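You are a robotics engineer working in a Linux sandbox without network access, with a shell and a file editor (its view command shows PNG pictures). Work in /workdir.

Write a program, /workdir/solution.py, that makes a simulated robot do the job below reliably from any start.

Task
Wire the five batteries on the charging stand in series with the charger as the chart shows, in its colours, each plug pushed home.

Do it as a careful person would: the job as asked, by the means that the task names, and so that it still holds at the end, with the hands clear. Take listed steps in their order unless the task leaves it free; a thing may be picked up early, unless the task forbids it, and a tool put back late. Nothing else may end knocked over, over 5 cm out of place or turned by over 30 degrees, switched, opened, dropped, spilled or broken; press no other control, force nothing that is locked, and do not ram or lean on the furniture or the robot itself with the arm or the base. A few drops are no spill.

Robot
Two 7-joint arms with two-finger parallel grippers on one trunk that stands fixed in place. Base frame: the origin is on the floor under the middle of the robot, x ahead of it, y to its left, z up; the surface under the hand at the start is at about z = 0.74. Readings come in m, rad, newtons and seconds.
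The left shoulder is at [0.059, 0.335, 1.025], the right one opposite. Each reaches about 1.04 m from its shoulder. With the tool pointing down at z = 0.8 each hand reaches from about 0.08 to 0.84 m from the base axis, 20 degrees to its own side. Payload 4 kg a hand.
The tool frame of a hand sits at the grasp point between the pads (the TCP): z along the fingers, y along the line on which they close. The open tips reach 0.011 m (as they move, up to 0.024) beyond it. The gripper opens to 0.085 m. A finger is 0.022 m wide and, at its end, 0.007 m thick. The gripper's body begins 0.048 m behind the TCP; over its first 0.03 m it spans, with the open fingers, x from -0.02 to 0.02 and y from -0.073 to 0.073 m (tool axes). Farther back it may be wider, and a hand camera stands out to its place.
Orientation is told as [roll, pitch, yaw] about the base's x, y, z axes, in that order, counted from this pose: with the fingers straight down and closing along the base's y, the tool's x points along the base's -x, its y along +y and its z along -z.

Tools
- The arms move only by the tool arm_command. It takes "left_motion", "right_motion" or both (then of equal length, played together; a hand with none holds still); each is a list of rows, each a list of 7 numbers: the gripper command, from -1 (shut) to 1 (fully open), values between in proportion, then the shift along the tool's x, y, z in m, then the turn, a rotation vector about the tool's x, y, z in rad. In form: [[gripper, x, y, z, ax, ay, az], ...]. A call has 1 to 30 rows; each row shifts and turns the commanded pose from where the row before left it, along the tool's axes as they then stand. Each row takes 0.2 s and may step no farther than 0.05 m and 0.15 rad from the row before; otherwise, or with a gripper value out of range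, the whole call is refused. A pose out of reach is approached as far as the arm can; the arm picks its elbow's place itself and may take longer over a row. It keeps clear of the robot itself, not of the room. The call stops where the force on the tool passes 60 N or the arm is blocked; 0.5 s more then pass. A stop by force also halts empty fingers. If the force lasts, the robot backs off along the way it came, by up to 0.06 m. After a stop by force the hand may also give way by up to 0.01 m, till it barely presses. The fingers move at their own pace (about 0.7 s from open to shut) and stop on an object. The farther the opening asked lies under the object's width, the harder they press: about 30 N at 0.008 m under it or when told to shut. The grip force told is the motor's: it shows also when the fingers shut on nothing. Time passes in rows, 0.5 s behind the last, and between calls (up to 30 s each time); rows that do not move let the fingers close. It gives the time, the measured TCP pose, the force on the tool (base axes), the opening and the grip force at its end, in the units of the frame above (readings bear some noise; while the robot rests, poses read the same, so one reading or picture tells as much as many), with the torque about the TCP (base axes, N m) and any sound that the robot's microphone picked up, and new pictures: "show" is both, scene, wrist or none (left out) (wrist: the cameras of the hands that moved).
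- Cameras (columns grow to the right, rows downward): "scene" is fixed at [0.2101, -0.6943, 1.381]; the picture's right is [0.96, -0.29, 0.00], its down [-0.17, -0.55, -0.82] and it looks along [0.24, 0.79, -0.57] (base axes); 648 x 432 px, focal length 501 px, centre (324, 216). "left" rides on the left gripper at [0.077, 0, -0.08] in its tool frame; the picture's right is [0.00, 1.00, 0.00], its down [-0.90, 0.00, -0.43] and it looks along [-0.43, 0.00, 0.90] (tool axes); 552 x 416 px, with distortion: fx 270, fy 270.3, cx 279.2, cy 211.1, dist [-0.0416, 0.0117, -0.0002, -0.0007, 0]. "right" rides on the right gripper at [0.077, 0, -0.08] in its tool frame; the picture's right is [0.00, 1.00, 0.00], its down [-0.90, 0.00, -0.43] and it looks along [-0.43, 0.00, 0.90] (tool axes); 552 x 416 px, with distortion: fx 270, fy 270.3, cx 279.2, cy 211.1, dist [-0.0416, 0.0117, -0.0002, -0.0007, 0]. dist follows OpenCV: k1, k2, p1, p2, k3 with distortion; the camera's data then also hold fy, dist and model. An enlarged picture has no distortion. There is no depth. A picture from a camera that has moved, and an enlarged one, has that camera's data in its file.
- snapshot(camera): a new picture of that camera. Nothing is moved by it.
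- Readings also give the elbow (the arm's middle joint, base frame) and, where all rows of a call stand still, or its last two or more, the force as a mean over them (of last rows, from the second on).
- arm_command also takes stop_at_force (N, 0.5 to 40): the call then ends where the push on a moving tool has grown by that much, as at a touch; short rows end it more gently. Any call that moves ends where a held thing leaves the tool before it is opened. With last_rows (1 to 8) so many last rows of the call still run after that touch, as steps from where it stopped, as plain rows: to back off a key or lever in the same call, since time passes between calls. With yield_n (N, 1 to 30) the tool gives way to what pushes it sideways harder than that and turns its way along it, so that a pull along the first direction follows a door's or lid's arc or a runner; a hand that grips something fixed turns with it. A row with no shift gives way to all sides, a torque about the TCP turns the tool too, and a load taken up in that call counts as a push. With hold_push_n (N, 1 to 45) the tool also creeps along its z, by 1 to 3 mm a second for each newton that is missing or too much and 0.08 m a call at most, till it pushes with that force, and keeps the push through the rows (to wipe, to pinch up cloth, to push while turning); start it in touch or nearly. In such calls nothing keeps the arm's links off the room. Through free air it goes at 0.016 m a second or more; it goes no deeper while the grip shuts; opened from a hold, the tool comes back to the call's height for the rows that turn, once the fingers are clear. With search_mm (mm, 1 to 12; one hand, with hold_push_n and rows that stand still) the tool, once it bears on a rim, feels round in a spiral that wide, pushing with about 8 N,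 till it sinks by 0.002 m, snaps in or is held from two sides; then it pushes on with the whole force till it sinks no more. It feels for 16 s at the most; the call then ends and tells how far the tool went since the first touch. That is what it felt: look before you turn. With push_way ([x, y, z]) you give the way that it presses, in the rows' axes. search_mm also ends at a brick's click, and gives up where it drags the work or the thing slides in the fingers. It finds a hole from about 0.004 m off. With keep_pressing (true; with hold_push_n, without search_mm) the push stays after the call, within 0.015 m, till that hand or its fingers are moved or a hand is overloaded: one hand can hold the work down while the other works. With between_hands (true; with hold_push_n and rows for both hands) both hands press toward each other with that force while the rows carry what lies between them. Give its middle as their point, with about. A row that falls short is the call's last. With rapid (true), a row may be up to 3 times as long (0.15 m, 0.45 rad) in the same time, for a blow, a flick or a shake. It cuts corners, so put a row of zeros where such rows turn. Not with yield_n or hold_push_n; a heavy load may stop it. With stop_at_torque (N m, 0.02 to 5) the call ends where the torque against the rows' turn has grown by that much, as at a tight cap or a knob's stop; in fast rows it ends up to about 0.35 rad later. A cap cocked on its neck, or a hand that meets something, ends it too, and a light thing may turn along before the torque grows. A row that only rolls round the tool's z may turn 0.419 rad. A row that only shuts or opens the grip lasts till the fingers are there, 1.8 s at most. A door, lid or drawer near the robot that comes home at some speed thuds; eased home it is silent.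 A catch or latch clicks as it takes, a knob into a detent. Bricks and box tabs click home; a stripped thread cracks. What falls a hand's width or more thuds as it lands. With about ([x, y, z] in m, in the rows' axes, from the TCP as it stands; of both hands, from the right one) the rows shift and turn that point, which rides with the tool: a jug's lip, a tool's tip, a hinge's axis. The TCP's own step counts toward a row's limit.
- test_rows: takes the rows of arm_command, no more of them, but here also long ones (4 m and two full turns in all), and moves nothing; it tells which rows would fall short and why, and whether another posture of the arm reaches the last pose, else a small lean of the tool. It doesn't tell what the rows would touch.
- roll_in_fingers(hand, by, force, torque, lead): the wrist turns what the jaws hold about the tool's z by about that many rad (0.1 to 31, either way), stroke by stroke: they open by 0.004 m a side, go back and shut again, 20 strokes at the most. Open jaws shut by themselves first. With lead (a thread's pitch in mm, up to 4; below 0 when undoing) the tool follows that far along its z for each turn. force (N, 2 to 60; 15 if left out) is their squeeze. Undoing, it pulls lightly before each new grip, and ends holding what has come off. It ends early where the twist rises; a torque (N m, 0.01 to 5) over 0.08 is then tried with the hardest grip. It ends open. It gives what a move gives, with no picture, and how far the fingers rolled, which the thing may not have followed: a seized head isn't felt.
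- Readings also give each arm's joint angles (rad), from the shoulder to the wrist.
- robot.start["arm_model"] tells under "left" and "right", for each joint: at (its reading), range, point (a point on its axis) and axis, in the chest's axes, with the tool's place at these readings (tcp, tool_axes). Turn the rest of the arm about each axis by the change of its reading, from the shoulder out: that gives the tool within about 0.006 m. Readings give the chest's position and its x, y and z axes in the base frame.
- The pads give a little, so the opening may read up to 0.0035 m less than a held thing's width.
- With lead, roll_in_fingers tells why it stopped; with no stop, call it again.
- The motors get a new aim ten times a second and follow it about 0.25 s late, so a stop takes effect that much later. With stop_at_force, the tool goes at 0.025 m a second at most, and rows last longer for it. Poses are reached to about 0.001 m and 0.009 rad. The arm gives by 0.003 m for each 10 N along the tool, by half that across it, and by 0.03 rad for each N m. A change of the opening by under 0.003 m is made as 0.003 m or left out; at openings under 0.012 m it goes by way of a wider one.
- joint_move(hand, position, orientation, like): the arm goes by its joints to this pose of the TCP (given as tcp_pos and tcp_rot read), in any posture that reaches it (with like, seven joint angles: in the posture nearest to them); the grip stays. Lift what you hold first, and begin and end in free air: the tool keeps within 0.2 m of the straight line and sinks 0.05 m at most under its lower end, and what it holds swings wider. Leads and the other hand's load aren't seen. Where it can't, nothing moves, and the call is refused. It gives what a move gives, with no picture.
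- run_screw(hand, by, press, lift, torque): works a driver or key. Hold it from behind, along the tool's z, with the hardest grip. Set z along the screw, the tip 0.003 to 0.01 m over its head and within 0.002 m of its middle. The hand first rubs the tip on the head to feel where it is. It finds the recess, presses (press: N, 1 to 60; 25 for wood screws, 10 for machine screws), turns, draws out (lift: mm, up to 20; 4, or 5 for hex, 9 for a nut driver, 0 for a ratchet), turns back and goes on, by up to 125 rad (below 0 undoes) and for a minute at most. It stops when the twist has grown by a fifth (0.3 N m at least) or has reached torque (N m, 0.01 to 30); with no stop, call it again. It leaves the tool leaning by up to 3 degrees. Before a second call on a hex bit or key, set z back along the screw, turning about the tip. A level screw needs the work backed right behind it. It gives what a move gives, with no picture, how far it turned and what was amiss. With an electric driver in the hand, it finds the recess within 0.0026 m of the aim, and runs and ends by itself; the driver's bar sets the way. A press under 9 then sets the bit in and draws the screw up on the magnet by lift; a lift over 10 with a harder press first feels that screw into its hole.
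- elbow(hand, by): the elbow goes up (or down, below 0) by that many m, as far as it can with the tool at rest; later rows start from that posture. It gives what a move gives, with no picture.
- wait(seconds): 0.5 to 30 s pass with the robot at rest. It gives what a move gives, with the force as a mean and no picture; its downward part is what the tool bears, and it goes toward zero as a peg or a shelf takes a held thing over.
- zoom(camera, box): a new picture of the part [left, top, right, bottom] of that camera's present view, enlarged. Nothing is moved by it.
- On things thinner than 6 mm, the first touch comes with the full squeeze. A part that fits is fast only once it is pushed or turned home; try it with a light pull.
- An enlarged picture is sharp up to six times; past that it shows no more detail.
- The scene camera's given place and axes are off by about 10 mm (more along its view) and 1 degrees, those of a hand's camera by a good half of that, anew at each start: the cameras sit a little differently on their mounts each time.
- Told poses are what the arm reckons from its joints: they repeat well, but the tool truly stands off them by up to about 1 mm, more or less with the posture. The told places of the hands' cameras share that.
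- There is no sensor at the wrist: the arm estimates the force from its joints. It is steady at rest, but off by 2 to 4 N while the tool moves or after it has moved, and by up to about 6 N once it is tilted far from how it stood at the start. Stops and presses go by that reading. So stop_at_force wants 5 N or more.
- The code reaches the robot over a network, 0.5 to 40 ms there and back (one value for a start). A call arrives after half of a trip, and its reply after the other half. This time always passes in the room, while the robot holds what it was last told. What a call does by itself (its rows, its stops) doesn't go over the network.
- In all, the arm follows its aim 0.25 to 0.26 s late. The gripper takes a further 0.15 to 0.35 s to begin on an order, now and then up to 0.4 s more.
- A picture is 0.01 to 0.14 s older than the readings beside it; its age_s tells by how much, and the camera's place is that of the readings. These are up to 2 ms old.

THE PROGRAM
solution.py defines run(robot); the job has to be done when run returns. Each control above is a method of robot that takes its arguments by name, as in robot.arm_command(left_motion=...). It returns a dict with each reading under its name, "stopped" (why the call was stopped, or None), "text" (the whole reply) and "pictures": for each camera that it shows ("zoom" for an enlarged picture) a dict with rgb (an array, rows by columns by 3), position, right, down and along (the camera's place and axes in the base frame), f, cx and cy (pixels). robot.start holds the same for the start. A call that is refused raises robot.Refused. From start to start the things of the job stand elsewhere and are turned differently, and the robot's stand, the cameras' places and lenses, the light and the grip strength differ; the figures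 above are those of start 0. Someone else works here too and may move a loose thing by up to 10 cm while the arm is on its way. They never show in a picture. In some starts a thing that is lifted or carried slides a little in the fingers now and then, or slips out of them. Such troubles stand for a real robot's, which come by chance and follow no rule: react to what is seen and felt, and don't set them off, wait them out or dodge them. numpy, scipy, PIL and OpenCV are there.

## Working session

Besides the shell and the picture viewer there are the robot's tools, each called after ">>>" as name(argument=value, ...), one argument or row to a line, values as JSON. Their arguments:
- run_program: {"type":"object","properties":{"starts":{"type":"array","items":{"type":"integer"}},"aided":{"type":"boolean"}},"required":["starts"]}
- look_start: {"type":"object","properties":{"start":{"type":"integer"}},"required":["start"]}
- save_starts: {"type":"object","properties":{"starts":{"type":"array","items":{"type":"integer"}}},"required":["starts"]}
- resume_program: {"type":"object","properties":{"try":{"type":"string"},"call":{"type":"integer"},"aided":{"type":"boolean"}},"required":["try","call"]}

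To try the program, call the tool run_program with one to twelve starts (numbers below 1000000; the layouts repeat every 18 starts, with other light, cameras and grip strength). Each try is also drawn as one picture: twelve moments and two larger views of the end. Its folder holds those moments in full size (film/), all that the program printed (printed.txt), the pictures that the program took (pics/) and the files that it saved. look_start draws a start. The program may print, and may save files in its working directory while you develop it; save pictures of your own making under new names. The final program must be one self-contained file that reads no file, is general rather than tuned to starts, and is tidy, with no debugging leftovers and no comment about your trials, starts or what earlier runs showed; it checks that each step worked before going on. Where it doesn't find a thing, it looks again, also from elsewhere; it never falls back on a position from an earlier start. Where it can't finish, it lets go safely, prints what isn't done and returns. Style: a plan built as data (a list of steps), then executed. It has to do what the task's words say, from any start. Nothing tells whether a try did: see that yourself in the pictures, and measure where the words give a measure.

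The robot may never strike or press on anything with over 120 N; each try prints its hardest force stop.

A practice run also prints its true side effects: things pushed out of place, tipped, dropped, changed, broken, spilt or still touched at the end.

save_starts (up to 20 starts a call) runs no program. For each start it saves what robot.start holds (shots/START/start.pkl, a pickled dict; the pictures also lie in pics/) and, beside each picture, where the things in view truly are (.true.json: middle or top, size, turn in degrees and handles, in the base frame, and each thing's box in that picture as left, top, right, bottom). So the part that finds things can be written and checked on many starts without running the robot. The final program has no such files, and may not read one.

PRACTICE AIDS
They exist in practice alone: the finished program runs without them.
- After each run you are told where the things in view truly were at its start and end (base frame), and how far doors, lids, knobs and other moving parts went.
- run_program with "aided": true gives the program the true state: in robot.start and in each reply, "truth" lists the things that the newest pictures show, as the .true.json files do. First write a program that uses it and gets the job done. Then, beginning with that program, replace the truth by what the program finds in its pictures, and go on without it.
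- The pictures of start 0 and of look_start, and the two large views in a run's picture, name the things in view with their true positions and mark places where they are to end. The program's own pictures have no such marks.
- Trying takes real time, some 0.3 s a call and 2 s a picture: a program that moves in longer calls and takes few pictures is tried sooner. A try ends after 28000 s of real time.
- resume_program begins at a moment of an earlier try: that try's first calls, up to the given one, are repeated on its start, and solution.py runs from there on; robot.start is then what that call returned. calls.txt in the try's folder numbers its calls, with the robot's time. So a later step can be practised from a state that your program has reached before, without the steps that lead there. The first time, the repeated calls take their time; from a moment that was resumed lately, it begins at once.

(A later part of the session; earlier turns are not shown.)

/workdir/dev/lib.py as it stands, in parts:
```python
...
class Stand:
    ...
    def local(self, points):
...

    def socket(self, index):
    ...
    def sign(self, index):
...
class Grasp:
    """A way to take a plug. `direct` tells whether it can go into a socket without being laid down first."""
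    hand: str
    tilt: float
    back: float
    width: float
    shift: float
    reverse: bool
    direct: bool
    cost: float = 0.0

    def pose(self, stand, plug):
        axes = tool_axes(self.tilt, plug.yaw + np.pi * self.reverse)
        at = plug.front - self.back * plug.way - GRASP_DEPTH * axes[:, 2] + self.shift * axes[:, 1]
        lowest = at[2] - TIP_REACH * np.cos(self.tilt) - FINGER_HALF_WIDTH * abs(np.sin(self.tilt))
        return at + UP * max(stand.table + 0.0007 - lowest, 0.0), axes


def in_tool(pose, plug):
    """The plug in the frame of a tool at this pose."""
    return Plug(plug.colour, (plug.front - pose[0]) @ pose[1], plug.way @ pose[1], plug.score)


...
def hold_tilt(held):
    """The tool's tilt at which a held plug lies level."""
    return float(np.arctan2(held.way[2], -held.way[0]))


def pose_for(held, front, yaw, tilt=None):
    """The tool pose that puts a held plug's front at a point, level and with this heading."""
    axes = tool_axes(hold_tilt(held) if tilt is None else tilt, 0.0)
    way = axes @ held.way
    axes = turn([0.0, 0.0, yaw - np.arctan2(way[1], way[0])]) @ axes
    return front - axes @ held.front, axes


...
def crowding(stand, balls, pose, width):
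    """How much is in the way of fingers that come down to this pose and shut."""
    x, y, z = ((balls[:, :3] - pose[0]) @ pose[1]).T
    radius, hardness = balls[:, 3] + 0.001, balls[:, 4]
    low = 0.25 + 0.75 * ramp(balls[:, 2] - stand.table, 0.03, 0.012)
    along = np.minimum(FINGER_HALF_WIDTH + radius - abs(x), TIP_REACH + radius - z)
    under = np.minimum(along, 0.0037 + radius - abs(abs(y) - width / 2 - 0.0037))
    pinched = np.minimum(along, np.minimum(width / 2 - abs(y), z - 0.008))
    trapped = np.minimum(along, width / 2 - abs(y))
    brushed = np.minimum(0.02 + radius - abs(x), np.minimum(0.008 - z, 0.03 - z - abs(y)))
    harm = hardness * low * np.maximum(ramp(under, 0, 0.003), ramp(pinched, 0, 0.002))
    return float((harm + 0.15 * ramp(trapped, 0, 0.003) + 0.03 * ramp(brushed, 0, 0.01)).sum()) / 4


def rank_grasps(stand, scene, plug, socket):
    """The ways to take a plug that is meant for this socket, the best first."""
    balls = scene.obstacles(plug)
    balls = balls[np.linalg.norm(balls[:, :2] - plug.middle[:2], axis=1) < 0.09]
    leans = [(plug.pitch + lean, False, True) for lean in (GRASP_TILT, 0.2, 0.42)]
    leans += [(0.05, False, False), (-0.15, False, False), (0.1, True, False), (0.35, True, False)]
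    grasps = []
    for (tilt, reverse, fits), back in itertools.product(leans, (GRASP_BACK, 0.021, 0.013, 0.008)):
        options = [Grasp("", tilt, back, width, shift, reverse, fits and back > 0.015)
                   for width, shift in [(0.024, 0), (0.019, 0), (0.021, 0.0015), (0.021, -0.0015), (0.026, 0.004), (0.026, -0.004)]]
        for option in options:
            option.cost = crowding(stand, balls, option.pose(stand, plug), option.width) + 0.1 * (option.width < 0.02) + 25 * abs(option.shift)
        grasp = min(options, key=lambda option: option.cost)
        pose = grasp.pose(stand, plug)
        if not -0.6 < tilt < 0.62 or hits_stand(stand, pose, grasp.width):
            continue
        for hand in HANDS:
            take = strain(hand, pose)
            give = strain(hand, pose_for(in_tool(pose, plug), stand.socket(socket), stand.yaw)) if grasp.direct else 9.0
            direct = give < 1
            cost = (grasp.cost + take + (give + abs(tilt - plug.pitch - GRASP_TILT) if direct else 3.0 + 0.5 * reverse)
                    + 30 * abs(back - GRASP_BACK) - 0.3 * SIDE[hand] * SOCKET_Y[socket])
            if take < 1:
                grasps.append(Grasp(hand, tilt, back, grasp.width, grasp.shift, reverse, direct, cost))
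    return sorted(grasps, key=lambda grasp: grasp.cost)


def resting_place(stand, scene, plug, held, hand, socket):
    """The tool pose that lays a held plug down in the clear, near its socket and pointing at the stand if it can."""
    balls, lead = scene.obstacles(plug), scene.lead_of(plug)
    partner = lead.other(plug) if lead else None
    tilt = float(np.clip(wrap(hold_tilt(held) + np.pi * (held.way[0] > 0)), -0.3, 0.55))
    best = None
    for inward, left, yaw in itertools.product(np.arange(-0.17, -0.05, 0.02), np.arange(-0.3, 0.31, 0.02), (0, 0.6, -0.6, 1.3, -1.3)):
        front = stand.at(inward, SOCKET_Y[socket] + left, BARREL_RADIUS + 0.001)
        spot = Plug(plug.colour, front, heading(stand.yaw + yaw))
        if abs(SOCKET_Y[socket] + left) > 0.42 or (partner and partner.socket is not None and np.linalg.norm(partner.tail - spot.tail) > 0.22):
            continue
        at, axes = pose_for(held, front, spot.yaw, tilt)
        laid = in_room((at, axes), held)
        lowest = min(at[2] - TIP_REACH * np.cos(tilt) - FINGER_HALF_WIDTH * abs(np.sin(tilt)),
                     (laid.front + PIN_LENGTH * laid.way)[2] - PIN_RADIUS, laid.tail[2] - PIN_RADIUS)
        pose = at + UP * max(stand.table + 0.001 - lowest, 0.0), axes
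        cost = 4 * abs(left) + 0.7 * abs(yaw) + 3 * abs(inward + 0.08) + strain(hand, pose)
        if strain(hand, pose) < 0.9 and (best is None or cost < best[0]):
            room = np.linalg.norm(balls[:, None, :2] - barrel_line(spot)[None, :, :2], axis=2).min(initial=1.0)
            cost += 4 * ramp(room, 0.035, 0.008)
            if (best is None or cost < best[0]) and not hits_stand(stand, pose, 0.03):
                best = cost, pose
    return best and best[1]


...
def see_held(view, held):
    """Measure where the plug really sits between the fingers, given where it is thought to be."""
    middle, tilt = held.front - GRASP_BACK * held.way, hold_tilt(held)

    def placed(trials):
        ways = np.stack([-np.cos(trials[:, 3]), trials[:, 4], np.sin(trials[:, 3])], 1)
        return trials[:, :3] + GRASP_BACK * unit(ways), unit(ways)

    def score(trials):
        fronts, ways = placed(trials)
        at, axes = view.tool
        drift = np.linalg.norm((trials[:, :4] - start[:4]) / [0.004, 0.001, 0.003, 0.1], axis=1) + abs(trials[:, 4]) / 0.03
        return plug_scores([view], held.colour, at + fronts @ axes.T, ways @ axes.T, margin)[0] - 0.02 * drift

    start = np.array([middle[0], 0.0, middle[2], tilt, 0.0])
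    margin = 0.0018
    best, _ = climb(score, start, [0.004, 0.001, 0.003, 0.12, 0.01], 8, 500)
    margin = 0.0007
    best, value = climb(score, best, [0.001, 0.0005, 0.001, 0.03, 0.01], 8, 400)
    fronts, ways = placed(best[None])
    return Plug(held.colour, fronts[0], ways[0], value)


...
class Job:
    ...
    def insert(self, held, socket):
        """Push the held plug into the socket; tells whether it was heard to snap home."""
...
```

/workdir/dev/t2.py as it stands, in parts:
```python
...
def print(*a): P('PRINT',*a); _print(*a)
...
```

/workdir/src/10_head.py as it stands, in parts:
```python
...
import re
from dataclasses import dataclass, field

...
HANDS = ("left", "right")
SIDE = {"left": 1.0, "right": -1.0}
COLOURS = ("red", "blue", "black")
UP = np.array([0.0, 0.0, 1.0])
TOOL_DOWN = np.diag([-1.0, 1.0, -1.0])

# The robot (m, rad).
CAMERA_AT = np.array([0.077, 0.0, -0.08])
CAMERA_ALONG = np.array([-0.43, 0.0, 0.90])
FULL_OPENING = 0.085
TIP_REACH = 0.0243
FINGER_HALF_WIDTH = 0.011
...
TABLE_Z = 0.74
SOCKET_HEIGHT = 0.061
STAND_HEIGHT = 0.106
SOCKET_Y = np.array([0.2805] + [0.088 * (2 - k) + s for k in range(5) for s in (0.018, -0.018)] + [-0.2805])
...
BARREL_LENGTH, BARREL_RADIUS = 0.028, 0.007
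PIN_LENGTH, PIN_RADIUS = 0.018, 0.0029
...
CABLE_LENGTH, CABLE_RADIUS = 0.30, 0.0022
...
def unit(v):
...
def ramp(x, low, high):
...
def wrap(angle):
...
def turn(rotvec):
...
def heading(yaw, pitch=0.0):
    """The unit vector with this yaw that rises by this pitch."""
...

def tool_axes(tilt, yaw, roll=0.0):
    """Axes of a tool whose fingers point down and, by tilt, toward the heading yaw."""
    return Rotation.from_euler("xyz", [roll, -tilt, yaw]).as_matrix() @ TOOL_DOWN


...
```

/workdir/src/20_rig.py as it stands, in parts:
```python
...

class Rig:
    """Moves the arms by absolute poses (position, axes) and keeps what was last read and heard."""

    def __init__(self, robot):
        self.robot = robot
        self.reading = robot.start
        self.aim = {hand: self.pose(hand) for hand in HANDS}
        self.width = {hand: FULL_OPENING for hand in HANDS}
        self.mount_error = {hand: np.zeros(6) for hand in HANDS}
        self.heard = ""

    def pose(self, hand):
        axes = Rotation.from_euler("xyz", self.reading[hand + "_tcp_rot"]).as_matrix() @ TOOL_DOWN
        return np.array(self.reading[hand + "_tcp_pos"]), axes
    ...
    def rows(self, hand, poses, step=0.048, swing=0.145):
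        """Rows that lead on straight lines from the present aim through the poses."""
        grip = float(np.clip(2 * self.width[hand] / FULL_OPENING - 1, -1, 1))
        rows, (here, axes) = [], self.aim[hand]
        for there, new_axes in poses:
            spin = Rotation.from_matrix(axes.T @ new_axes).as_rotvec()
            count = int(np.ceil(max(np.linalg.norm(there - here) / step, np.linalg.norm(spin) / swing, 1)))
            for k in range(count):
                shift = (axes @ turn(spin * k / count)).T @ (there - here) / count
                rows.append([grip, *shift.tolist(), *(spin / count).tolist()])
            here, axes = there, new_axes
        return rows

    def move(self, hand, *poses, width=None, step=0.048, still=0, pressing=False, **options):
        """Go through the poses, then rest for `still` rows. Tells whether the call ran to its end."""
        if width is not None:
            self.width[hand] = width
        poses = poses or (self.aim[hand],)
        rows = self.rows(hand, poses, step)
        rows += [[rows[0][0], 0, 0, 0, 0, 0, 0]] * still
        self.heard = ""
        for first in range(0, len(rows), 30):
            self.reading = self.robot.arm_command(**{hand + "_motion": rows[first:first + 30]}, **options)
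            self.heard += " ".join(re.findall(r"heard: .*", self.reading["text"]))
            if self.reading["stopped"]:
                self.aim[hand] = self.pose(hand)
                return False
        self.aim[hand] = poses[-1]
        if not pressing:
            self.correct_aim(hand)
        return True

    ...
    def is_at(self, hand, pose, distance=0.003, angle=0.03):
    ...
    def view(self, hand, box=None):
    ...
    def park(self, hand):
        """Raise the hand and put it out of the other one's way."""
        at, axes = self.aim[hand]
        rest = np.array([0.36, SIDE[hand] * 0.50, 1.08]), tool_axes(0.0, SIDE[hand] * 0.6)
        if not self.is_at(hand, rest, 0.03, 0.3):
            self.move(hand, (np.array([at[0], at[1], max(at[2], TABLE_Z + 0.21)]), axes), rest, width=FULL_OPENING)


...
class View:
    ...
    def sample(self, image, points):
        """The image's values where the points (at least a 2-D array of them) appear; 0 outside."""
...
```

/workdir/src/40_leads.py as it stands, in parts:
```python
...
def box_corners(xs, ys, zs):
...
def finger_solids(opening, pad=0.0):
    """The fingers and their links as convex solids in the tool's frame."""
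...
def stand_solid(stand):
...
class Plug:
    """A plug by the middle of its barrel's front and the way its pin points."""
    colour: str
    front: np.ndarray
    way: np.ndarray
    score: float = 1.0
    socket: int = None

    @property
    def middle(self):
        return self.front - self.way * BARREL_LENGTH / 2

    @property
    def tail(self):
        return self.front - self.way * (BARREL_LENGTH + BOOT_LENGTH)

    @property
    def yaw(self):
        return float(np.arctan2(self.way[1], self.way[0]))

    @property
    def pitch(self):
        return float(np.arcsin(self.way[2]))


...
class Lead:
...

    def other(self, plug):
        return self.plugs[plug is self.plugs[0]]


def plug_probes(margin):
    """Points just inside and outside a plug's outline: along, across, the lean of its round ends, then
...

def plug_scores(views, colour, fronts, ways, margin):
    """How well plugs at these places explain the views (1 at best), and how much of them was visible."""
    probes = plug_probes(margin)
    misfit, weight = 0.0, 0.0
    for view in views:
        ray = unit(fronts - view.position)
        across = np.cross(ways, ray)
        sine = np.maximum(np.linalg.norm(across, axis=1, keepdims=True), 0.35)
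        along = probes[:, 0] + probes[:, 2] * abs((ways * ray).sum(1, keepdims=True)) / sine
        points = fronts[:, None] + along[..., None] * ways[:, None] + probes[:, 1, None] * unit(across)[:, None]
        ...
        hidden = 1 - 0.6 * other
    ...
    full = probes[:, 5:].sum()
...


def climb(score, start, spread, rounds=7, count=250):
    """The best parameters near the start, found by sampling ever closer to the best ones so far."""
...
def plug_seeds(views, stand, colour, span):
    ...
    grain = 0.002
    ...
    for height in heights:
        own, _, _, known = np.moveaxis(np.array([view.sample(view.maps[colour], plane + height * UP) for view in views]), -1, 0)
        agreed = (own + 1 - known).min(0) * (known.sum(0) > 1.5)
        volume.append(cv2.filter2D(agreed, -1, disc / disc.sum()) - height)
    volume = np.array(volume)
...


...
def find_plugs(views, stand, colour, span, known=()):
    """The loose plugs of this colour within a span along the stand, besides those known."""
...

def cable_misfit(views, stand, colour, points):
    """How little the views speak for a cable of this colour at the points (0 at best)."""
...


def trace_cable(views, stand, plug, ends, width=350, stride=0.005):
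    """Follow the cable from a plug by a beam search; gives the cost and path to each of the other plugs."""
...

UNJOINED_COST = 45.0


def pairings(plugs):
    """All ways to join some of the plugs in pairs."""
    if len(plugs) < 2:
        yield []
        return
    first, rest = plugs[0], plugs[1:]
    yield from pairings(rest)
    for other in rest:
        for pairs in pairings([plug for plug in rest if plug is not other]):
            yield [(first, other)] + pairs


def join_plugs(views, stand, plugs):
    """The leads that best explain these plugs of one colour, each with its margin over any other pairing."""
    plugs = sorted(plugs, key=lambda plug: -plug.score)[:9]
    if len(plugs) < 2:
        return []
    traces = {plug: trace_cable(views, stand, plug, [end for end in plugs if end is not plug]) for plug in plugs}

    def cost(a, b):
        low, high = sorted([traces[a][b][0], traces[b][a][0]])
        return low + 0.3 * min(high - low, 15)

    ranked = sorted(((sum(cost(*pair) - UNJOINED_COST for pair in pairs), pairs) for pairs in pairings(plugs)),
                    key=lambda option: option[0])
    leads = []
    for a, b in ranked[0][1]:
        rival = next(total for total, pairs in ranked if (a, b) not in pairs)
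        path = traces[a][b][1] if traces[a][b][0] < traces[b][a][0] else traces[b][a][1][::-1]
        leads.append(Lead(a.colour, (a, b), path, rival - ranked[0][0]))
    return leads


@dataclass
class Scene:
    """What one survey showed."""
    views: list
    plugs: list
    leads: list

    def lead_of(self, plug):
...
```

View /workdir/pics/m.png

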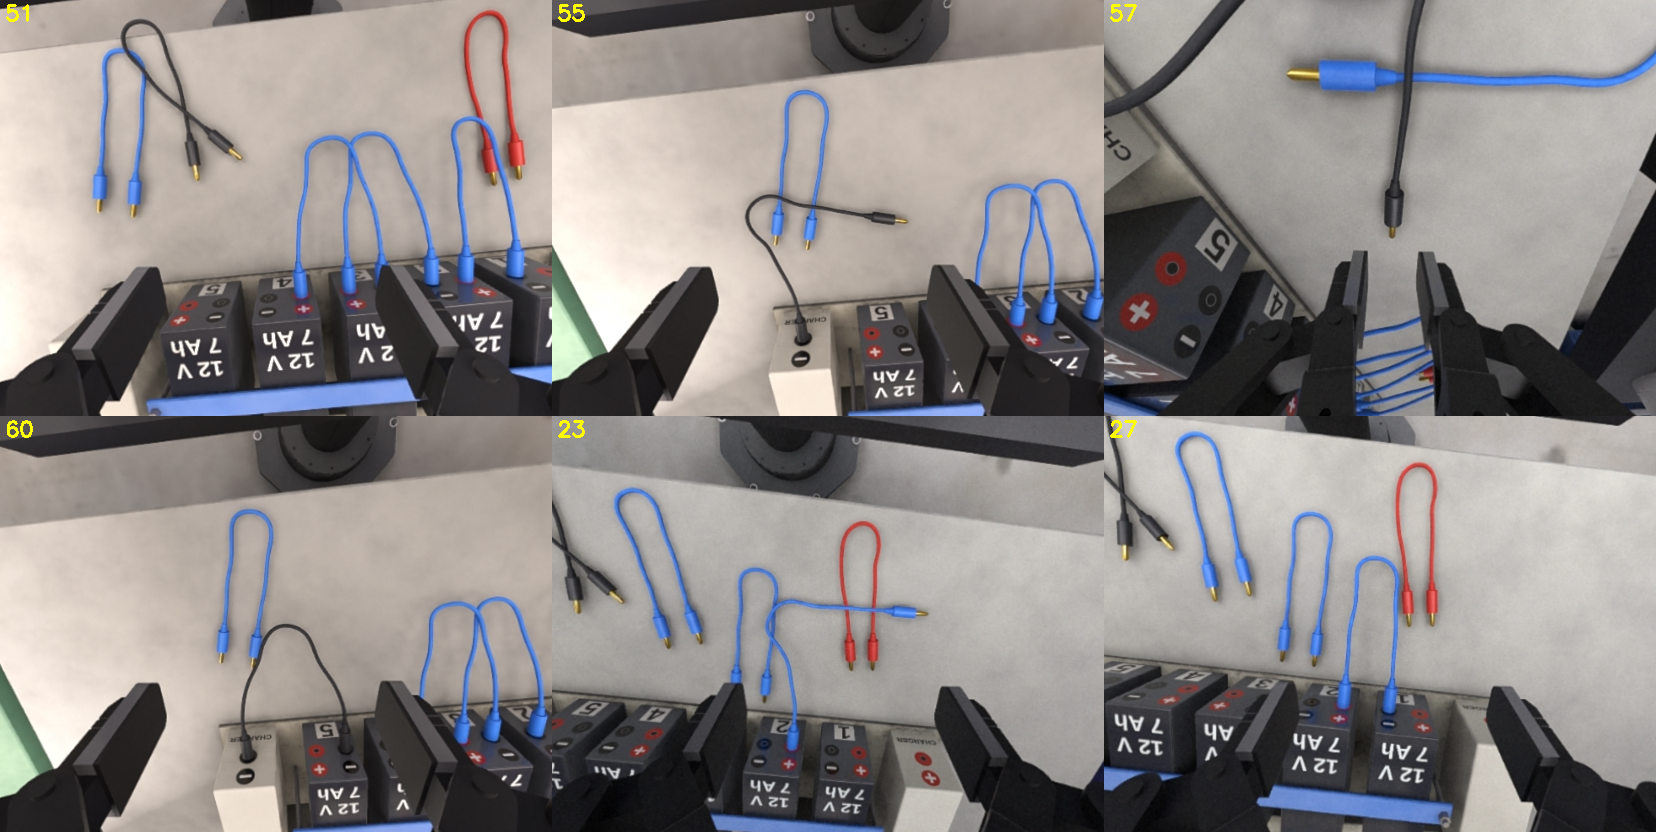

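```bash
cd /workdir
python3 - <<'E'
import re
def sub(f,a,b,n=1):
    s=open(f).read(); assert s.count(a)>=1,(f,a); open(f,'w').write(s.replace(a,b,n))
h='src/10_head.py'
sub(h,'''# The robot (m, rad).
''','''# The robot (m, rad). The right arm is the left one's mirror image.
SHOULDER = np.array([0.059, 0.335, 1.025])
UPPER_ARM, FOREARM, HAND_LENGTH = 0.421, 0.314, 0.310
''')
sub(h,'''def tool_axes(tilt, yaw, roll=0.0):
    """Axes of a tool whose fingers point down and, by tilt, toward the heading yaw."""
    return Rotation.from_euler("xyz", [roll, -tilt, yaw]).as_matrix() @ TOOL_DOWN
''','''def tool_axes(tilt, yaw, reverse=False):
    """Axes of a tool whose fingers point down and, by tilt, toward the heading yaw.

    The camera is behind the fingers or, in reverse, ahead of them.
    """
    return Rotation.from_euler("xyz", [0.0, -tilt, yaw]).as_matrix() @ TOOL_DOWN @ turn([0.0, 0.0, np.pi * reverse])
''')
r='src/20_rig.py'
sub(r,'''class Rig:
''','''def outward_yaw(hand, axes):
    """How far the tool is turned to the arm's own side, within the one turn that the wrist can make."""
    return (SIDE[hand] * np.arctan2(-axes[1, 0], -axes[0, 0]) + 1.5) % (2 * np.pi) - 1.5


def strain(hand, pose):
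    """How far a pose is beyond the easy reach of an arm with its elbow up: 0 within it, 1 at its limit."""
    at, axes = pose
    mirror = np.array([1.0, SIDE[hand], 1.0])
    wrist = (at - HAND_LENGTH * axes[:, 2]) * mirror - SHOULDER
    reach = np.linalg.norm(wrist)
    stretch = max(0.0, (reach - 0.66) / 0.055, (0.31 - reach) / 0.042)
    if stretch > 1:
        return stretch
    along = (reach ** 2 + UPPER_ARM ** 2 - FOREARM ** 2) / (2 * reach)
    outward, swivels = unit(np.cross(UP, wrist)), np.linspace(0.0, 1.0, 21)
    around = np.outer(np.cos(swivels), np.cross(wrist / reach, outward)) + np.outer(np.sin(swivels), outward)
    elbows = along * wrist / reach + np.sqrt(UPPER_ARM ** 2 - along ** 2) * around
    x, y, z = ((wrist - elbows) * mirror @ axes).T / FOREARM
    rough = outward_yaw(hand, axes) - np.arctan2(wrist[1], wrist[0])
    twist = rough + wrap(-np.arctan2(SIDE[hand] * y, -x) - rough)
    free = (abs(twist - np.pi) < np.pi - 0.2) & (z > -0.36)
    swivel = swivels[free].min(initial=1.2)
    upright = 0.07 - elbows[0, :2] @ unit(wrist[:2])
    return max(stretch, (swivel - 0.25) / 0.6, upright / 0.06)


class Rig:
''')
sub(r,'''        self.heard = ""

    def pose''','''        self.heard = ""
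        self.popped = False

    def pose''')
sub(r,'''        rows, (here, axes) = [], self.aim[hand]
        for there, new_axes in poses:
            spin =''','''        rows, (here, axes), ahead = [], self.aim[hand], list(poses)
        while ahead:
            yaw = outward_yaw(hand, ahead[0][1]) - outward_yaw(hand, axes)
            if abs(yaw) > 2.0:
                ahead.insert(0, (here + (ahead[0][0] - here) / 3, turn(UP * SIDE[hand] * yaw / 3) @ axes))
            there, new_axes = ahead.pop(0)
            spin =''')
sub(r,'''            if self.reading["stopped"]:
''','''            self.popped |= "pop" in self.heard
            if self.reading["stopped"]:
''')
sub(r,'''        rest = np.array([0.36, SIDE[hand] * 0.50, 1.08]), tool_axes(0.0, SIDE[hand] * 0.6)
        if not self.is_at(hand, rest, 0.03, 0.3):
            self.move(hand, (np.array([at[0], at[1], max(at[2], TABLE_Z + 0.21)]), axes), rest, width=FULL_OPENING)
''','''        rest = np.array([0.44, SIDE[hand] * 0.54, 1.06]), tool_axes(0.0, SIDE[hand] * 1.2)
        if not self.is_at(hand, rest, 0.03, 0.3):
            self.move(hand, (np.r_[at[:2], max(at[2], TABLE_Z + 0.21)], axes), rest, width=FULL_OPENING)
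        if self.contorted(hand) or not self.is_at(hand, rest, 0.03, 0.3):
            try:
                self.reading = self.robot.joint_move(hand=hand, position=rest[0].tolist(), like=EASY_POSTURE,
                                                     orientation=[0.0, 0.0, SIDE[hand] * 1.2])
            except self.robot.Refused:
                print(f"The {hand} arm stays in an awkward posture.")
            self.aim[hand] = self.pose(hand)

    def contorted(self, hand):
        """Whether the shoulder or the wrist has flipped over, or the elbow has sunk."""
        angles = self.reading[hand + "_joint angles"]
        return angles[1] < 0 or abs(angles[4]) > 2.2 or self.reading[hand + "_elbow"][2] < SHOULDER[2] + 0.1
''')
sub(h,'''CAMERA_AT =''','''EASY_POSTURE = [-0.6, 0.4, 0.0, 1.4, 0.0, 1.4, 2.4]
CAMERA_AT =''')

l='src/40_leads.py'
sub(l,'''        own, _, _, known = np.moveaxis(np.array([view.sample(view.maps[colour], plane + height * UP) for view in views]), -1, 0)
        agreed = (own + 1 - known).min(0) * (known.sum(0) > 1.5)
''','''        own, _, other, known = np.moveaxis(np.array([view.sample(view.maps[colour], plane + height * UP) for view in views]), -1, 0)
        hidden = np.clip(1.3 * other + own, 0, 0.85)
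        agreed = np.minimum((np.maximum(own, hidden) + 1 - known).min(0), np.sort(own, axis=0)[-2])
''')
sub(l,'''def plug_scores(views, colour, fronts, ways, margin):
    """How well plugs at these places explain the views (1 at best), and how much of them was visible."""
    probes = plug_probes(margin)
''','''def plug_scores(views, colour, fronts, ways, margin, pin=True):
    """How well plugs at these places explain the views (1 at best), and how much of them was visible."""
    probes = plug_probes(margin)
    probes[:, 6] *= pin
''')
s=open(l).read()
a=s.index('def pairings(plugs):'); 
s=s[:a]+'''def pairings(plugs):
    """All ways to join some of the plugs in pairs; of two seated plugs none is joined to the other."""
    if len(plugs) < 2:
        yield []
        return
    first, rest = plugs[0], plugs[1:]
    yield from pairings(rest)
    for other in rest:
        if first.socket is None or other.socket is None:
            for pairs in pairings([plug for plug in rest if plug is not other]):
                yield [(first, other)] + pairs


def join_plugs(views, stand, plugs, earlier):
    """The leads that best explain these plugs of one colour, each with its margin over any other pairing.

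    Two plugs that lie where the two ends of one lead lay earlier are likely to be that lead.
    """
    plugs = sorted(plugs, key=lambda plug: -plug.score)[:9]
    if len(plugs) < 2:
        return []
    traces = {plug: trace_cable(views, stand, plug, [end for end in plugs if end is not plug]) for plug in plugs}

    def cost(a, b):
        low, high = sorted([traces[a][b][0], traces[b][a][0]])
        unmoved = any(all(min(np.linalg.norm(p.middle - q.middle) for q in lead.plugs) < 0.008 for p in (a, b)) for lead in earlier)
        doubt = sum(40 * max(0.7 - p.score, 0.0) - 15 * (p.socket is not None) for p in (a, b))
        return low + 0.3 * min(high - low, 15) + doubt - 20 * unmoved - UNJOINED_COST

    costs = {pair: cost(*pair) for pair in itertools.combinations(plugs, 2)}
    ranked = sorted(((sum(costs[pair] for pair in pairs), pairs) for pairs in pairings(plugs)), key=lambda option: option[0])
    leads = []
    for a, b in ranked[0][1]:
        rival = next(total for total, pairs in ranked if (a, b) not in pairs)
        path = traces[a][b][1] if traces[a][b][0] < traces[b][a][0] else traces[b][a][1][::-1]
        leads.append(Lead(a.colour, (a, b), path, rival - ranked[0][0]))
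    return leads


@dataclass
class Scene:
    """What one survey showed."""
    stand: Stand
    views: list
    plugs: list
    leads: list

    def lead_of(self, plug):
        return next((lead for lead in self.leads if plug in lead.plugs), None)

    def in_socket(self, index):
        return next((plug for plug in self.plugs if plug.socket == index), None)

    def free_leads(self, colour):
        return [lead for lead in self.leads if lead.colour == colour and not lead.anchored]

    def obstacles(self, without):
        """All that lies around but this plug, as balls: their middles, radii and how hard they are to push aside."""
        balls = [np.zeros((0, 5))]
        for plug in self.plugs:
            for start, end, radius in [] if plug is without else [(-0.037, -0.029, 0.0038), (-0.023, -0.005, BARREL_RADIUS),
                                                                 (0.002, 0.016, PIN_RADIUS)]:
                line = plug.front + np.arange(start, end + 0.001, 0.003)[:, None] * plug.way
                balls.append(np.c_[line, np.tile([radius, 3.0 if radius == BARREL_RADIUS else 1.5], (len(line), 1))])
        for lead in self.leads:
            path = lead.path_from(without)[4:] if without in lead.plugs else lead.path
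            line = np.vstack([path, (path[1:] + path[:-1]) / 2])
            balls.append(np.c_[line, np.tile([CABLE_RADIUS, 1.0], (len(line), 1))])
        return np.vstack(balls)

    def covered_to(self, plug):
        """How far along its cable a plug's lead last passes under a plugged-in one: 0 at the plug, None if nowhere."""
        lead = self.lead_of(plug)
        loops = np.vstack([np.zeros((0, 3))] + [other.path for other in self.leads if other.anchored and other is not lead])
        body = plug.front + np.arange(PIN_LENGTH, -0.036, -0.005)[:, None] * plug.way
        cable = lead.path_from(plug)[:None if lead.anchored else len(lead.path) // 2]
        lengths = np.r_[np.zeros(len(body)), CABLE_STRIDE * np.arange(len(cable))]
        offsets = loops[None] - np.vstack([body, cable])[:, None]
        under = (np.linalg.norm(offsets[..., :2], axis=2) < np.where(lengths > 0, 0.005, 0.012)[:, None]) & (offsets[..., 2] > 0.006)
        return float(lengths[under.any(1)].max()) if under.any() else None

    def room_map(self, lead):
        """A function that tells for points how far they are, seen from above, from the stand and the loops of
        other plugged-in leads, and how far from any other lead."""
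        def cells(points):
            return np.clip((self.stand.local(points)[..., :2] + [0.5, 0.7]) / 0.002, 0, [299, 699]).round().astype(np.int32)

        loops, clutter = np.ones((2, 700, 300), np.uint8)
        cv2.fillConvexPoly(loops, cv2.convexHull(cells(stand_solid(self.stand))), 0)
        for other in self.leads:
            if other is not lead:
                line = cells(np.vstack([other.plugs[0].front, other.path, other.plugs[1].front]))
                cv2.polylines(clutter, [line], False, 0)
                if other.anchored:
                    cv2.fillPoly(loops, [line], 0)
        for plug in self.plugs:
            if lead is None or plug not in lead.plugs or plug.socket is not None:
                line = cells(np.array([plug.front + PIN_LENGTH * plug.way, plug.tail]))
                cv2.polylines(clutter if plug.socket is None else loops, [line], False, 0, 5)
        maps = 0.002 * np.array([cv2.distanceTransform(m, cv2.DIST_L2, 5) for m in (loops, np.minimum(loops, clutter))])
        return lambda points: maps[:, cells(points)[..., 1], cells(points)[..., 0]]


def read_scene(views, stand, seated, mates, span, earlier=()):
    """The plugs and leads within a span along the stand.

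    `seated` gives the colour in each filled socket, `mates` the socket that each one is wired to.
    """
    plugs, leads = [], []
    for colour in COLOURS:
        home = {k: Plug(colour, stand.socket(k), stand.inward, 1.0, k) for k, c in seated.items()
                if c == colour and any(span[0] < SOCKET_Y[j] < span[1] for j in (k, mates[k]))}
        loose = find_plugs(views, stand, colour, span, list(home.values()))
        plugs += [*home.values(), *loose]
        leads += join_plugs(views, stand, [plug for k, plug in home.items() if mates[k] not in home] + loose, earlier)
        for a, b in [(home[k], home[mates[k]]) for k in home if k < mates[k] and mates[k] in home]:
            leads.append(Lead(colour, (a, b), trace_cable(views, stand, a, [b])[b][1]))
    return Scene(stand, views, plugs, leads)


def socket_gap(views, stand, colour, socket):
    """How far a plug of this colour stands out from being home in the socket, or None if none is seen there."""
    gaps = np.arange(-0.003, 0.0171, 0.0005)
    scores, _ = plug_scores(views, colour, stand.socket(socket) - np.outer(gaps, stand.inward),
                            np.tile(stand.inward, (len(gaps), 1)), 0.0014, pin=False)
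    return float(gaps[scores.argmax()]) if scores.max() > 0.35 else None


'''
s=s.replace('''    def other(self, plug):
        return self.plugs[plug is self.plugs[0]]
''','''    @property
    def anchored(self):
        return any(plug.socket is not None for plug in self.plugs)

    def other(self, plug):
        return self.plugs[plug is self.plugs[0]]

    def path_from(self, plug):
        return self.path if plug is self.plugs[0] else self.path[::-1]
''').replace('ends, width=350, stride=0.005):','ends, width=350):').replace('''def cable_misfit(''','''CABLE_STRIDE = 0.005


def cable_misfit(''')
a=s.index('def trace_cable'); b=s.index('UNJOINED_COST =')
s=s[:a]+s[a:b].replace('stride','CABLE_STRIDE')+s[b:]
open(l,'w').write(s)
E
cat > src/50_grasp.py <<'E'
# ---------------------------------------------------------------- grasps

GRASP_TILT = 0.30       # of the fingers against a plug's normal, so that the hand stays clear of the stand
GRASP_BACK = 0.017      # from the barrel's front to where it is held
GRASP_DEPTH = 0.0212    # from the TCP along the fingers to the plug's axis
COVER_COST = 4.0        # of lifting a plug from under another lead's loop


@dataclass
class Grasp:
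    """A way to take a plug. `direct` tells whether it can go into a socket without being laid down first."""
    hand: str
    tilt: float
    reverse: bool
    back: float
    width: float = 0.024
    shift: float = 0.0
    direct: bool = False
    cost: float = 0.0

    def pose(self, stand, plug):
        axes = tool_axes(self.tilt, plug.yaw, self.reverse)
        at = plug.front - self.back * plug.way - GRASP_DEPTH * axes[:, 2] + self.shift * axes[:, 1]
        return at + UP * max(stand.table + 0.0007 - lowest_tip((at, axes)), 0.0), axes


def lowest_tip(pose):
    at, axes = pose
    return at[2] + TIP_REACH * axes[2, 2] - FINGER_HALF_WIDTH * abs(axes[2, 0])


def in_tool(pose, plug):
    """The plug in the frame of a tool at this pose."""
    return Plug(plug.colour, (plug.front - pose[0]) @ pose[1], plug.way @ pose[1], plug.score)


def in_room(pose, held):
    return Plug(held.colour, pose[0] + pose[1] @ held.front, pose[1] @ held.way, held.score)


def hold_tilt(held):
    """The tool's tilt at which a held plug lies level."""
    return float(np.arctan2(held.way[2], abs(held.way[0])))


def pose_for(held, front, yaw, tilt=None):
    """The tool pose that puts a held plug's front at a point, level and with this heading."""
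    axes = tool_axes(hold_tilt(held) if tilt is None else tilt, 0.0, held.way[0] > 0)
    way = axes @ held.way
    axes = turn([0.0, 0.0, yaw - np.arctan2(way[1], way[0])]) @ axes
    return front - axes @ held.front, axes


def collides(scene, pose, width):
    """Whether the fingers, the gripper's body or its camera would touch the table, the stand or a seated plug."""
    body = [box_corners([-0.045, 0.0, 0.075], [-0.045, 0.0, 0.045], [-0.085]), CAMERA_AT + box_corners(*[[-0.022, 0.022]] * 3)]
    share = np.linspace(0.0, 0.5, 4)[:, None, None, None]
    points = np.vstack([(a[:, None] * share + a[None] * (1 - share)).reshape(-1, 3) for a in finger_solids(width, 0.001) + body])
    inward, left, height = scene.stand.local(pose[0] + points @ pose[1].T).T
    hits = (height < -0.002) | (abs(left) < 0.338) & ((inward > -0.001) & (height < STAND_HEIGHT + 0.004) | (inward > -0.016) & (height < 0.007))
    for k in [plug.socket for plug in scene.plugs if plug.socket is not None]:
        hits |= (inward > -0.036) & (height < SOCKET_HEIGHT + BARREL_RADIUS) & (abs(left - SOCKET_Y[k]) < BARREL_RADIUS + 0.001)
    return bool(hits.any())


def crowding(stand, balls, pose, width):
    """How much is in the way of fingers that come down to this pose and shut."""
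    x, y, z = ((balls[:, :3] - pose[0]) @ pose[1]).T
    radius, hardness = balls[:, 3] + 0.001, balls[:, 4]
    low = 0.25 + 0.75 * ramp(balls[:, 2] - stand.table, 0.03, 0.012)
    along = np.minimum(FINGER_HALF_WIDTH + radius - abs(x), TIP_REACH + radius - z)
    under = np.minimum(along, 0.0037 + radius - abs(abs(y) - width / 2 - 0.0037))
    pinched = np.minimum(along, np.minimum(width / 2 - abs(y), z - 0.008))
    trapped = np.minimum(along, width / 2 - abs(y))
    brushed = np.minimum(0.02 + radius - abs(x), np.minimum(0.008 - z, 0.03 - z - abs(y)))
    harm = hardness * low * np.maximum(ramp(under, 0, 0.003), ramp(pinched, 0, 0.002))
    return float((harm + 0.15 * ramp(trapped, 0, 0.003) + 0.03 * ramp(brushed, 0, 0.01)).sum()) / 4


def rank_grasps(scene, plug, socket):
    """The ways to take a plug that is meant for this socket, the best first."""
    stand, balls = scene.stand, scene.obstacles(plug)
    balls = balls[np.linalg.norm(balls[:, :2] - plug.middle[:2], axis=1) < 0.09]
    leans = [(plug.pitch + lean, True) for lean in (GRASP_TILT, 0.2, 0.42)] + [(0.05, False), (-0.15, False), (-0.35, False)]
    grasps = []
    for (tilt, fits), back, reverse in itertools.product(leans, (GRASP_BACK, 0.021, 0.013, 0.008), (False, True)):
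        options = [Grasp("", tilt, reverse, back, width, shift)
                   for width, shift in [(0.024, 0), (0.019, 0), (0.021, 0.0015), (0.021, -0.0015), (0.026, 0.004), (0.026, -0.004)]]
        for option in options:
            option.cost = crowding(stand, balls, option.pose(stand, plug), option.width) + 0.1 * (option.width < 0.02) + 25 * abs(option.shift)
        grasp = min(options, key=lambda option: option.cost)
        pose = grasp.pose(stand, plug)
        if not -0.6 < tilt < 0.62 or collides(scene, pose, grasp.width):
            continue
        for hand in HANDS:
            take = max(strain(hand, pose), strain(hand, (pose[0] + 0.09 * UP, pose[1])))
            give = strain(hand, pose_for(in_tool(pose, plug), stand.socket(socket), stand.yaw)) if fits and back > 0.015 else 9.0
            cost = (grasp.cost + take + (give + abs(tilt - plug.pitch - GRASP_TILT) if give < 1 else 3.0) + 0.35 * reverse
                    + 30 * abs(back - GRASP_BACK) - 0.3 * SIDE[hand] * SOCKET_Y[socket])
            if take < 1:
                grasps.append(replace(grasp, hand=hand, direct=give < 1, cost=cost))
    return sorted(grasps, key=lambda grasp: grasp.cost)


def spot_cost(scene, room, middles, ways, socket):
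    """How awkward plugs are to take for this socket when they lie at these places."""
    stand = scene.stand
    loops, clutter = room(middles[:, None] + np.linspace(-0.03, 0.03, 7)[:, None] * ways[:, None]).min(-1)
    inward, left, _ = stand.local(middles).T
    return (COVER_COST * ramp(loops, 0.02, 0.0) + ramp(loops, 0.055, 0.02) + 1.5 * ramp(clutter, 0.025, 0.005)
            + 0.35 * np.arccos(np.clip(ways @ stand.inward, -1, 1)) + 2 * abs(left - SOCKET_Y[socket])
            + 5 * ramp(inward, -0.19, -0.28) + 5 * ramp(abs(left), 0.39, 0.46) + 3 * ramp(middles[:, 0], 0.38, 0.28))


def resting_place(scene, plug, held, hand, socket):
    """The tool pose that lays a held plug down in the clear, near its socket and pointing at the stand if it can."""
    stand, lead = scene.stand, scene.lead_of(plug)
    tilt = float(np.clip(hold_tilt(held), -0.35, 0.55))
    grid = box_corners(np.arange(-0.22, -0.07, 0.02), SOCKET_Y[socket] + np.arange(-0.3, 0.31, 0.02), (0, 0.6, -0.6, 1.3, -1.3))
    middles = np.array([stand.at(inward, left, BARREL_RADIUS + 0.001) for inward, left, _ in grid])
    ways = heading(stand.yaw + grid[:, 2])
    costs = spot_cost(scene, scene.room_map(lead), middles, ways, socket)
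    if lead.anchored:
        costs += 10 * ramp(np.linalg.norm(middles - 0.024 * ways - lead.other(plug).tail, axis=1), 0.19, 0.25)
    for k in np.argsort(costs):
        at, axes = pose_for(held, middles[k] + ways[k] * BARREL_LENGTH / 2, stand.yaw + grid[k, 2], tilt)
        laid = in_room((at, axes), held)
        lowest = min(lowest_tip((at, axes)), (laid.front + PIN_LENGTH * laid.way)[2] - PIN_RADIUS, laid.tail[2] - PIN_RADIUS)
        pose = at + UP * max(stand.table + 0.001 - lowest, 0.0), axes
        if strain(hand, pose) < 0.7 and not collides(scene, pose, 0.03):
            return pose
    return None


@dataclass
class Tug:
    """A way to draw a plug into the clear by its cable: where that is pinched, and the poses that the hand goes through."""
    hand: str
    pinch: tuple
    route: list
    cost: float
    width: float = 0.018


def trail(pinch, middle, length, pulls):
    """Where a plug's middle trails after each share of each pull on its cable, seen from above."""
    middles, track = np.tile(middle, (len(pulls), 1)), []
    for share in np.linspace(0.0, 1.0, 13):
        arms = (middles - pinch - share * pulls) * [1, 1, 0]
        middles = middles - unit(arms) * np.maximum(np.linalg.norm(arms, axis=1, keepdims=True) - length, 0)
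        track.append(middles)
    return np.array(track)


def rank_tugs(scene, plug, socket):
    """The ways to draw a plug to a better place by its cable, the best first."""
    stand, lead = scene.stand, scene.lead_of(plug)
    path, room, covered = lead.path_from(plug), scene.room_map(lead), scene.covered_to(plug)
    pulls = np.vstack([length * heading(np.arange(16) * np.pi / 8) for length in (0.04, 0.07, 0.10, 0.13, 0.17)])
    shares, tugs = np.linspace(0.0, 1.0, 13)[:, None, None], []
    for k in range(3, len(path) - 12 if lead.anchored else len(path) // 2, 2):
        pinch, behind, ahead = path[k], k * CABLE_STRIDE, (len(path) - k) * CABLE_STRIDE
        track = trail(pinch, plug.middle, (np.linalg.norm(pinch - plug.middle) + behind + 0.024) / 2, pulls)
        hands = pinch + shares * pulls
        ways = unit((track - hands) * [1, 1, 0])
        yaws = np.unwrap(np.arctan2(ways[..., 1], ways[..., 0]), axis=0)
        between = room(hands[-1] + shares * (track[-1] - hands[-1]))[0].min(0)
        costs = (spot_cost(scene, room, track[-1], ways[-1], socket) + COVER_COST * ramp(between, 0.012, 0.0)
                 + 3 * ramp(room(hands)[0], 0.02, 0.005).mean(0) + 3 * behind + 2 * np.linalg.norm(pulls, axis=1)
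                 + 10 * ramp(stand.local(hands[-1])[:, 0], -0.30, -0.36)
                 + COVER_COST * (covered is not None and behind < covered + 0.012))
        if lead.anchored:
            costs += 20 * ramp(np.linalg.norm(hands[-1] - lead.other(plug).tail, axis=1) / ahead, 0.8, 0.95)
        balls = scene.obstacles(None)
        balls = balls[np.linalg.norm(balls[:, None, :3] - path[None, max(k - 5, 0):k + 6], axis=2).min(1) > 0.003]
        spot = Plug(plug.colour, pinch - 0.006 * UP, unit(path[k - 2] - path[k + 2]))
        for hand, tilt, reverse in itertools.product(HANDS, (0.0, 0.3, -0.3), (False, True)):
            at, axes = Grasp(hand, tilt, reverse, 0.0).pose(stand, spot)
            first = strain(hand, (at, axes))
            if first > 0.9 or collides(scene, (at, axes), Tug.width):
                continue
            first += 2 * crowding(stand, balls, (at, axes), Tug.width) + 3 * abs(tilt) * (pinch[2] < stand.table + 0.01) + 2 * abs(spot.way[2])
            for j in np.argsort(costs)[:3]:
                route = [(at + 0.008 * UP + shares[n, 0, 0] * pulls[j], turn(UP * (yaws[n, j] - yaws[0, j])) @ axes) for n in (0, 3, 6, 9, 12)]
                worst = max(strain(hand, pose) for pose in route[2::2])
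                twist = abs(outward_yaw(hand, route[-1][1]) - outward_yaw(hand, axes))
                if worst < 0.9 and twist < 2.0 and not collides(scene, route[-1], Tug.width):
                    tugs.append(Tug(hand, (at, axes), route, float(costs[j] + first + worst + 0.1 * reverse)))
    return sorted(tugs, key=lambda tug: tug.cost)


HELD_BOX = (215, 190, 345, 350)


def see_held(view, held):
    """Measure where the plug really sits between the fingers, given where it is thought to be."""
    middle, forward = held.front - GRASP_BACK * held.way, np.sign(held.way[0])

    def placed(trials):
        ways = np.stack([forward * np.cos(trials[:, 3]), trials[:, 4], np.sin(trials[:, 3])], 1)
        return trials[:, :3] + GRASP_BACK * unit(ways), unit(ways)

    def score(trials):
        fronts, ways = placed(trials)
        at, axes = view.tool
        drift = np.linalg.norm((trials[:, :4] - start[:4]) / [0.004, 0.003, 0.003, 0.1], axis=1) + abs(trials[:, 4]) / 0.03
        return plug_scores([view], held.colour, at + fronts @ axes.T, ways @ axes.T, margin)[0] - 0.02 * drift

    start = np.array([middle[0], 0.0, middle[2], hold_tilt(held), 0.0])
    margin = 0.0018
    best, _ = climb(score, start, [0.004, 0.0015, 0.003, 0.12, 0.01], 8, 500)
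    margin = 0.0007
    best, value = climb(score, best, [0.001, 0.0005, 0.001, 0.03, 0.01], 8, 400)
    fronts, ways = placed(best[None])
    return Plug(held.colour, fronts[0], ways[0], value)


E
sed -i 's/from dataclasses import dataclass, field/from dataclasses import dataclass, field, replace/' src/10_head.py
cat > dev/o6.py <<'E'
exec(open('/workdir/dev/off.py').read())
for hand,p,tilt,yaw,rev in [('right',(.507,-.12,.767),.13,1.36,0),('right',(.507,-.12,.767),.13,1.36,1),('left',(.52,.32,.82),.3,0,0),('left',(.66,.33,.82),.3,0,0),('left',(.66,.33,.82),.3,0,1),('left',(.44,.54,1.06),0,1.2,0),('left',(.34,.2,.99),-.08,.1,0),('left',(.41,.02,1.0),.4,0,0),('left',(.49,.11,.767),.27,-.49,0),('left',(.36,.26,.767),.3,.3,0),('left',(.45,.3,.767),.3,-.6,0),('left',(.6,.3,.767),.3,-.6,0),('right',(.66,.0,.82),.3,0,0),('left',(.25,.25,.767),0,0,0),('left',(.3,.25,.767),0,0,0)]:
    print(hand,p,tilt,yaw,rev,round(strain(hand,(np.array(p),tool_axes(tilt,yaw,rev))),2))
E
python3 dev/o6.py
```

```text
right (0.507, -0.12, 0.767) 0.13 1.36 0 1.58
right (0.507, -0.12, 0.767) 0.13 1.36 1 0.0
left (0.52, 0.32, 0.82) 0.3 0 0 0.0
left (0.66, 0.33, 0.82) 0.3 0 0 0.0
left (0.66, 0.33, 0.82) 0.3 0 1 0.0
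left (0.44, 0.54, 1.06) 0 1.2 0 0.0
left (0.34, 0.2, 0.99) -0.08 0.1 0 0.27
left (0.41, 0.02, 1.0) 0.4 0 0 0.0
left (0.49, 0.11, 0.767) 0.27 -0.49 0 0.0
left (0.36, 0.26, 0.767) 0.3 0.3 0 1.67
left (0.45, 0.3, 0.767) 0.3 -0.6 0 0.0
left (0.6, 0.3, 0.767) 0.3 -0.6 0 0.67
right (0.66, 0.0, 0.82) 0.3 0 0 0.0
left (0.25, 0.25, 0.767) 0 0 0 2.25
left (0.3, 0.25, 0.767) 0 0 0 1.17
```

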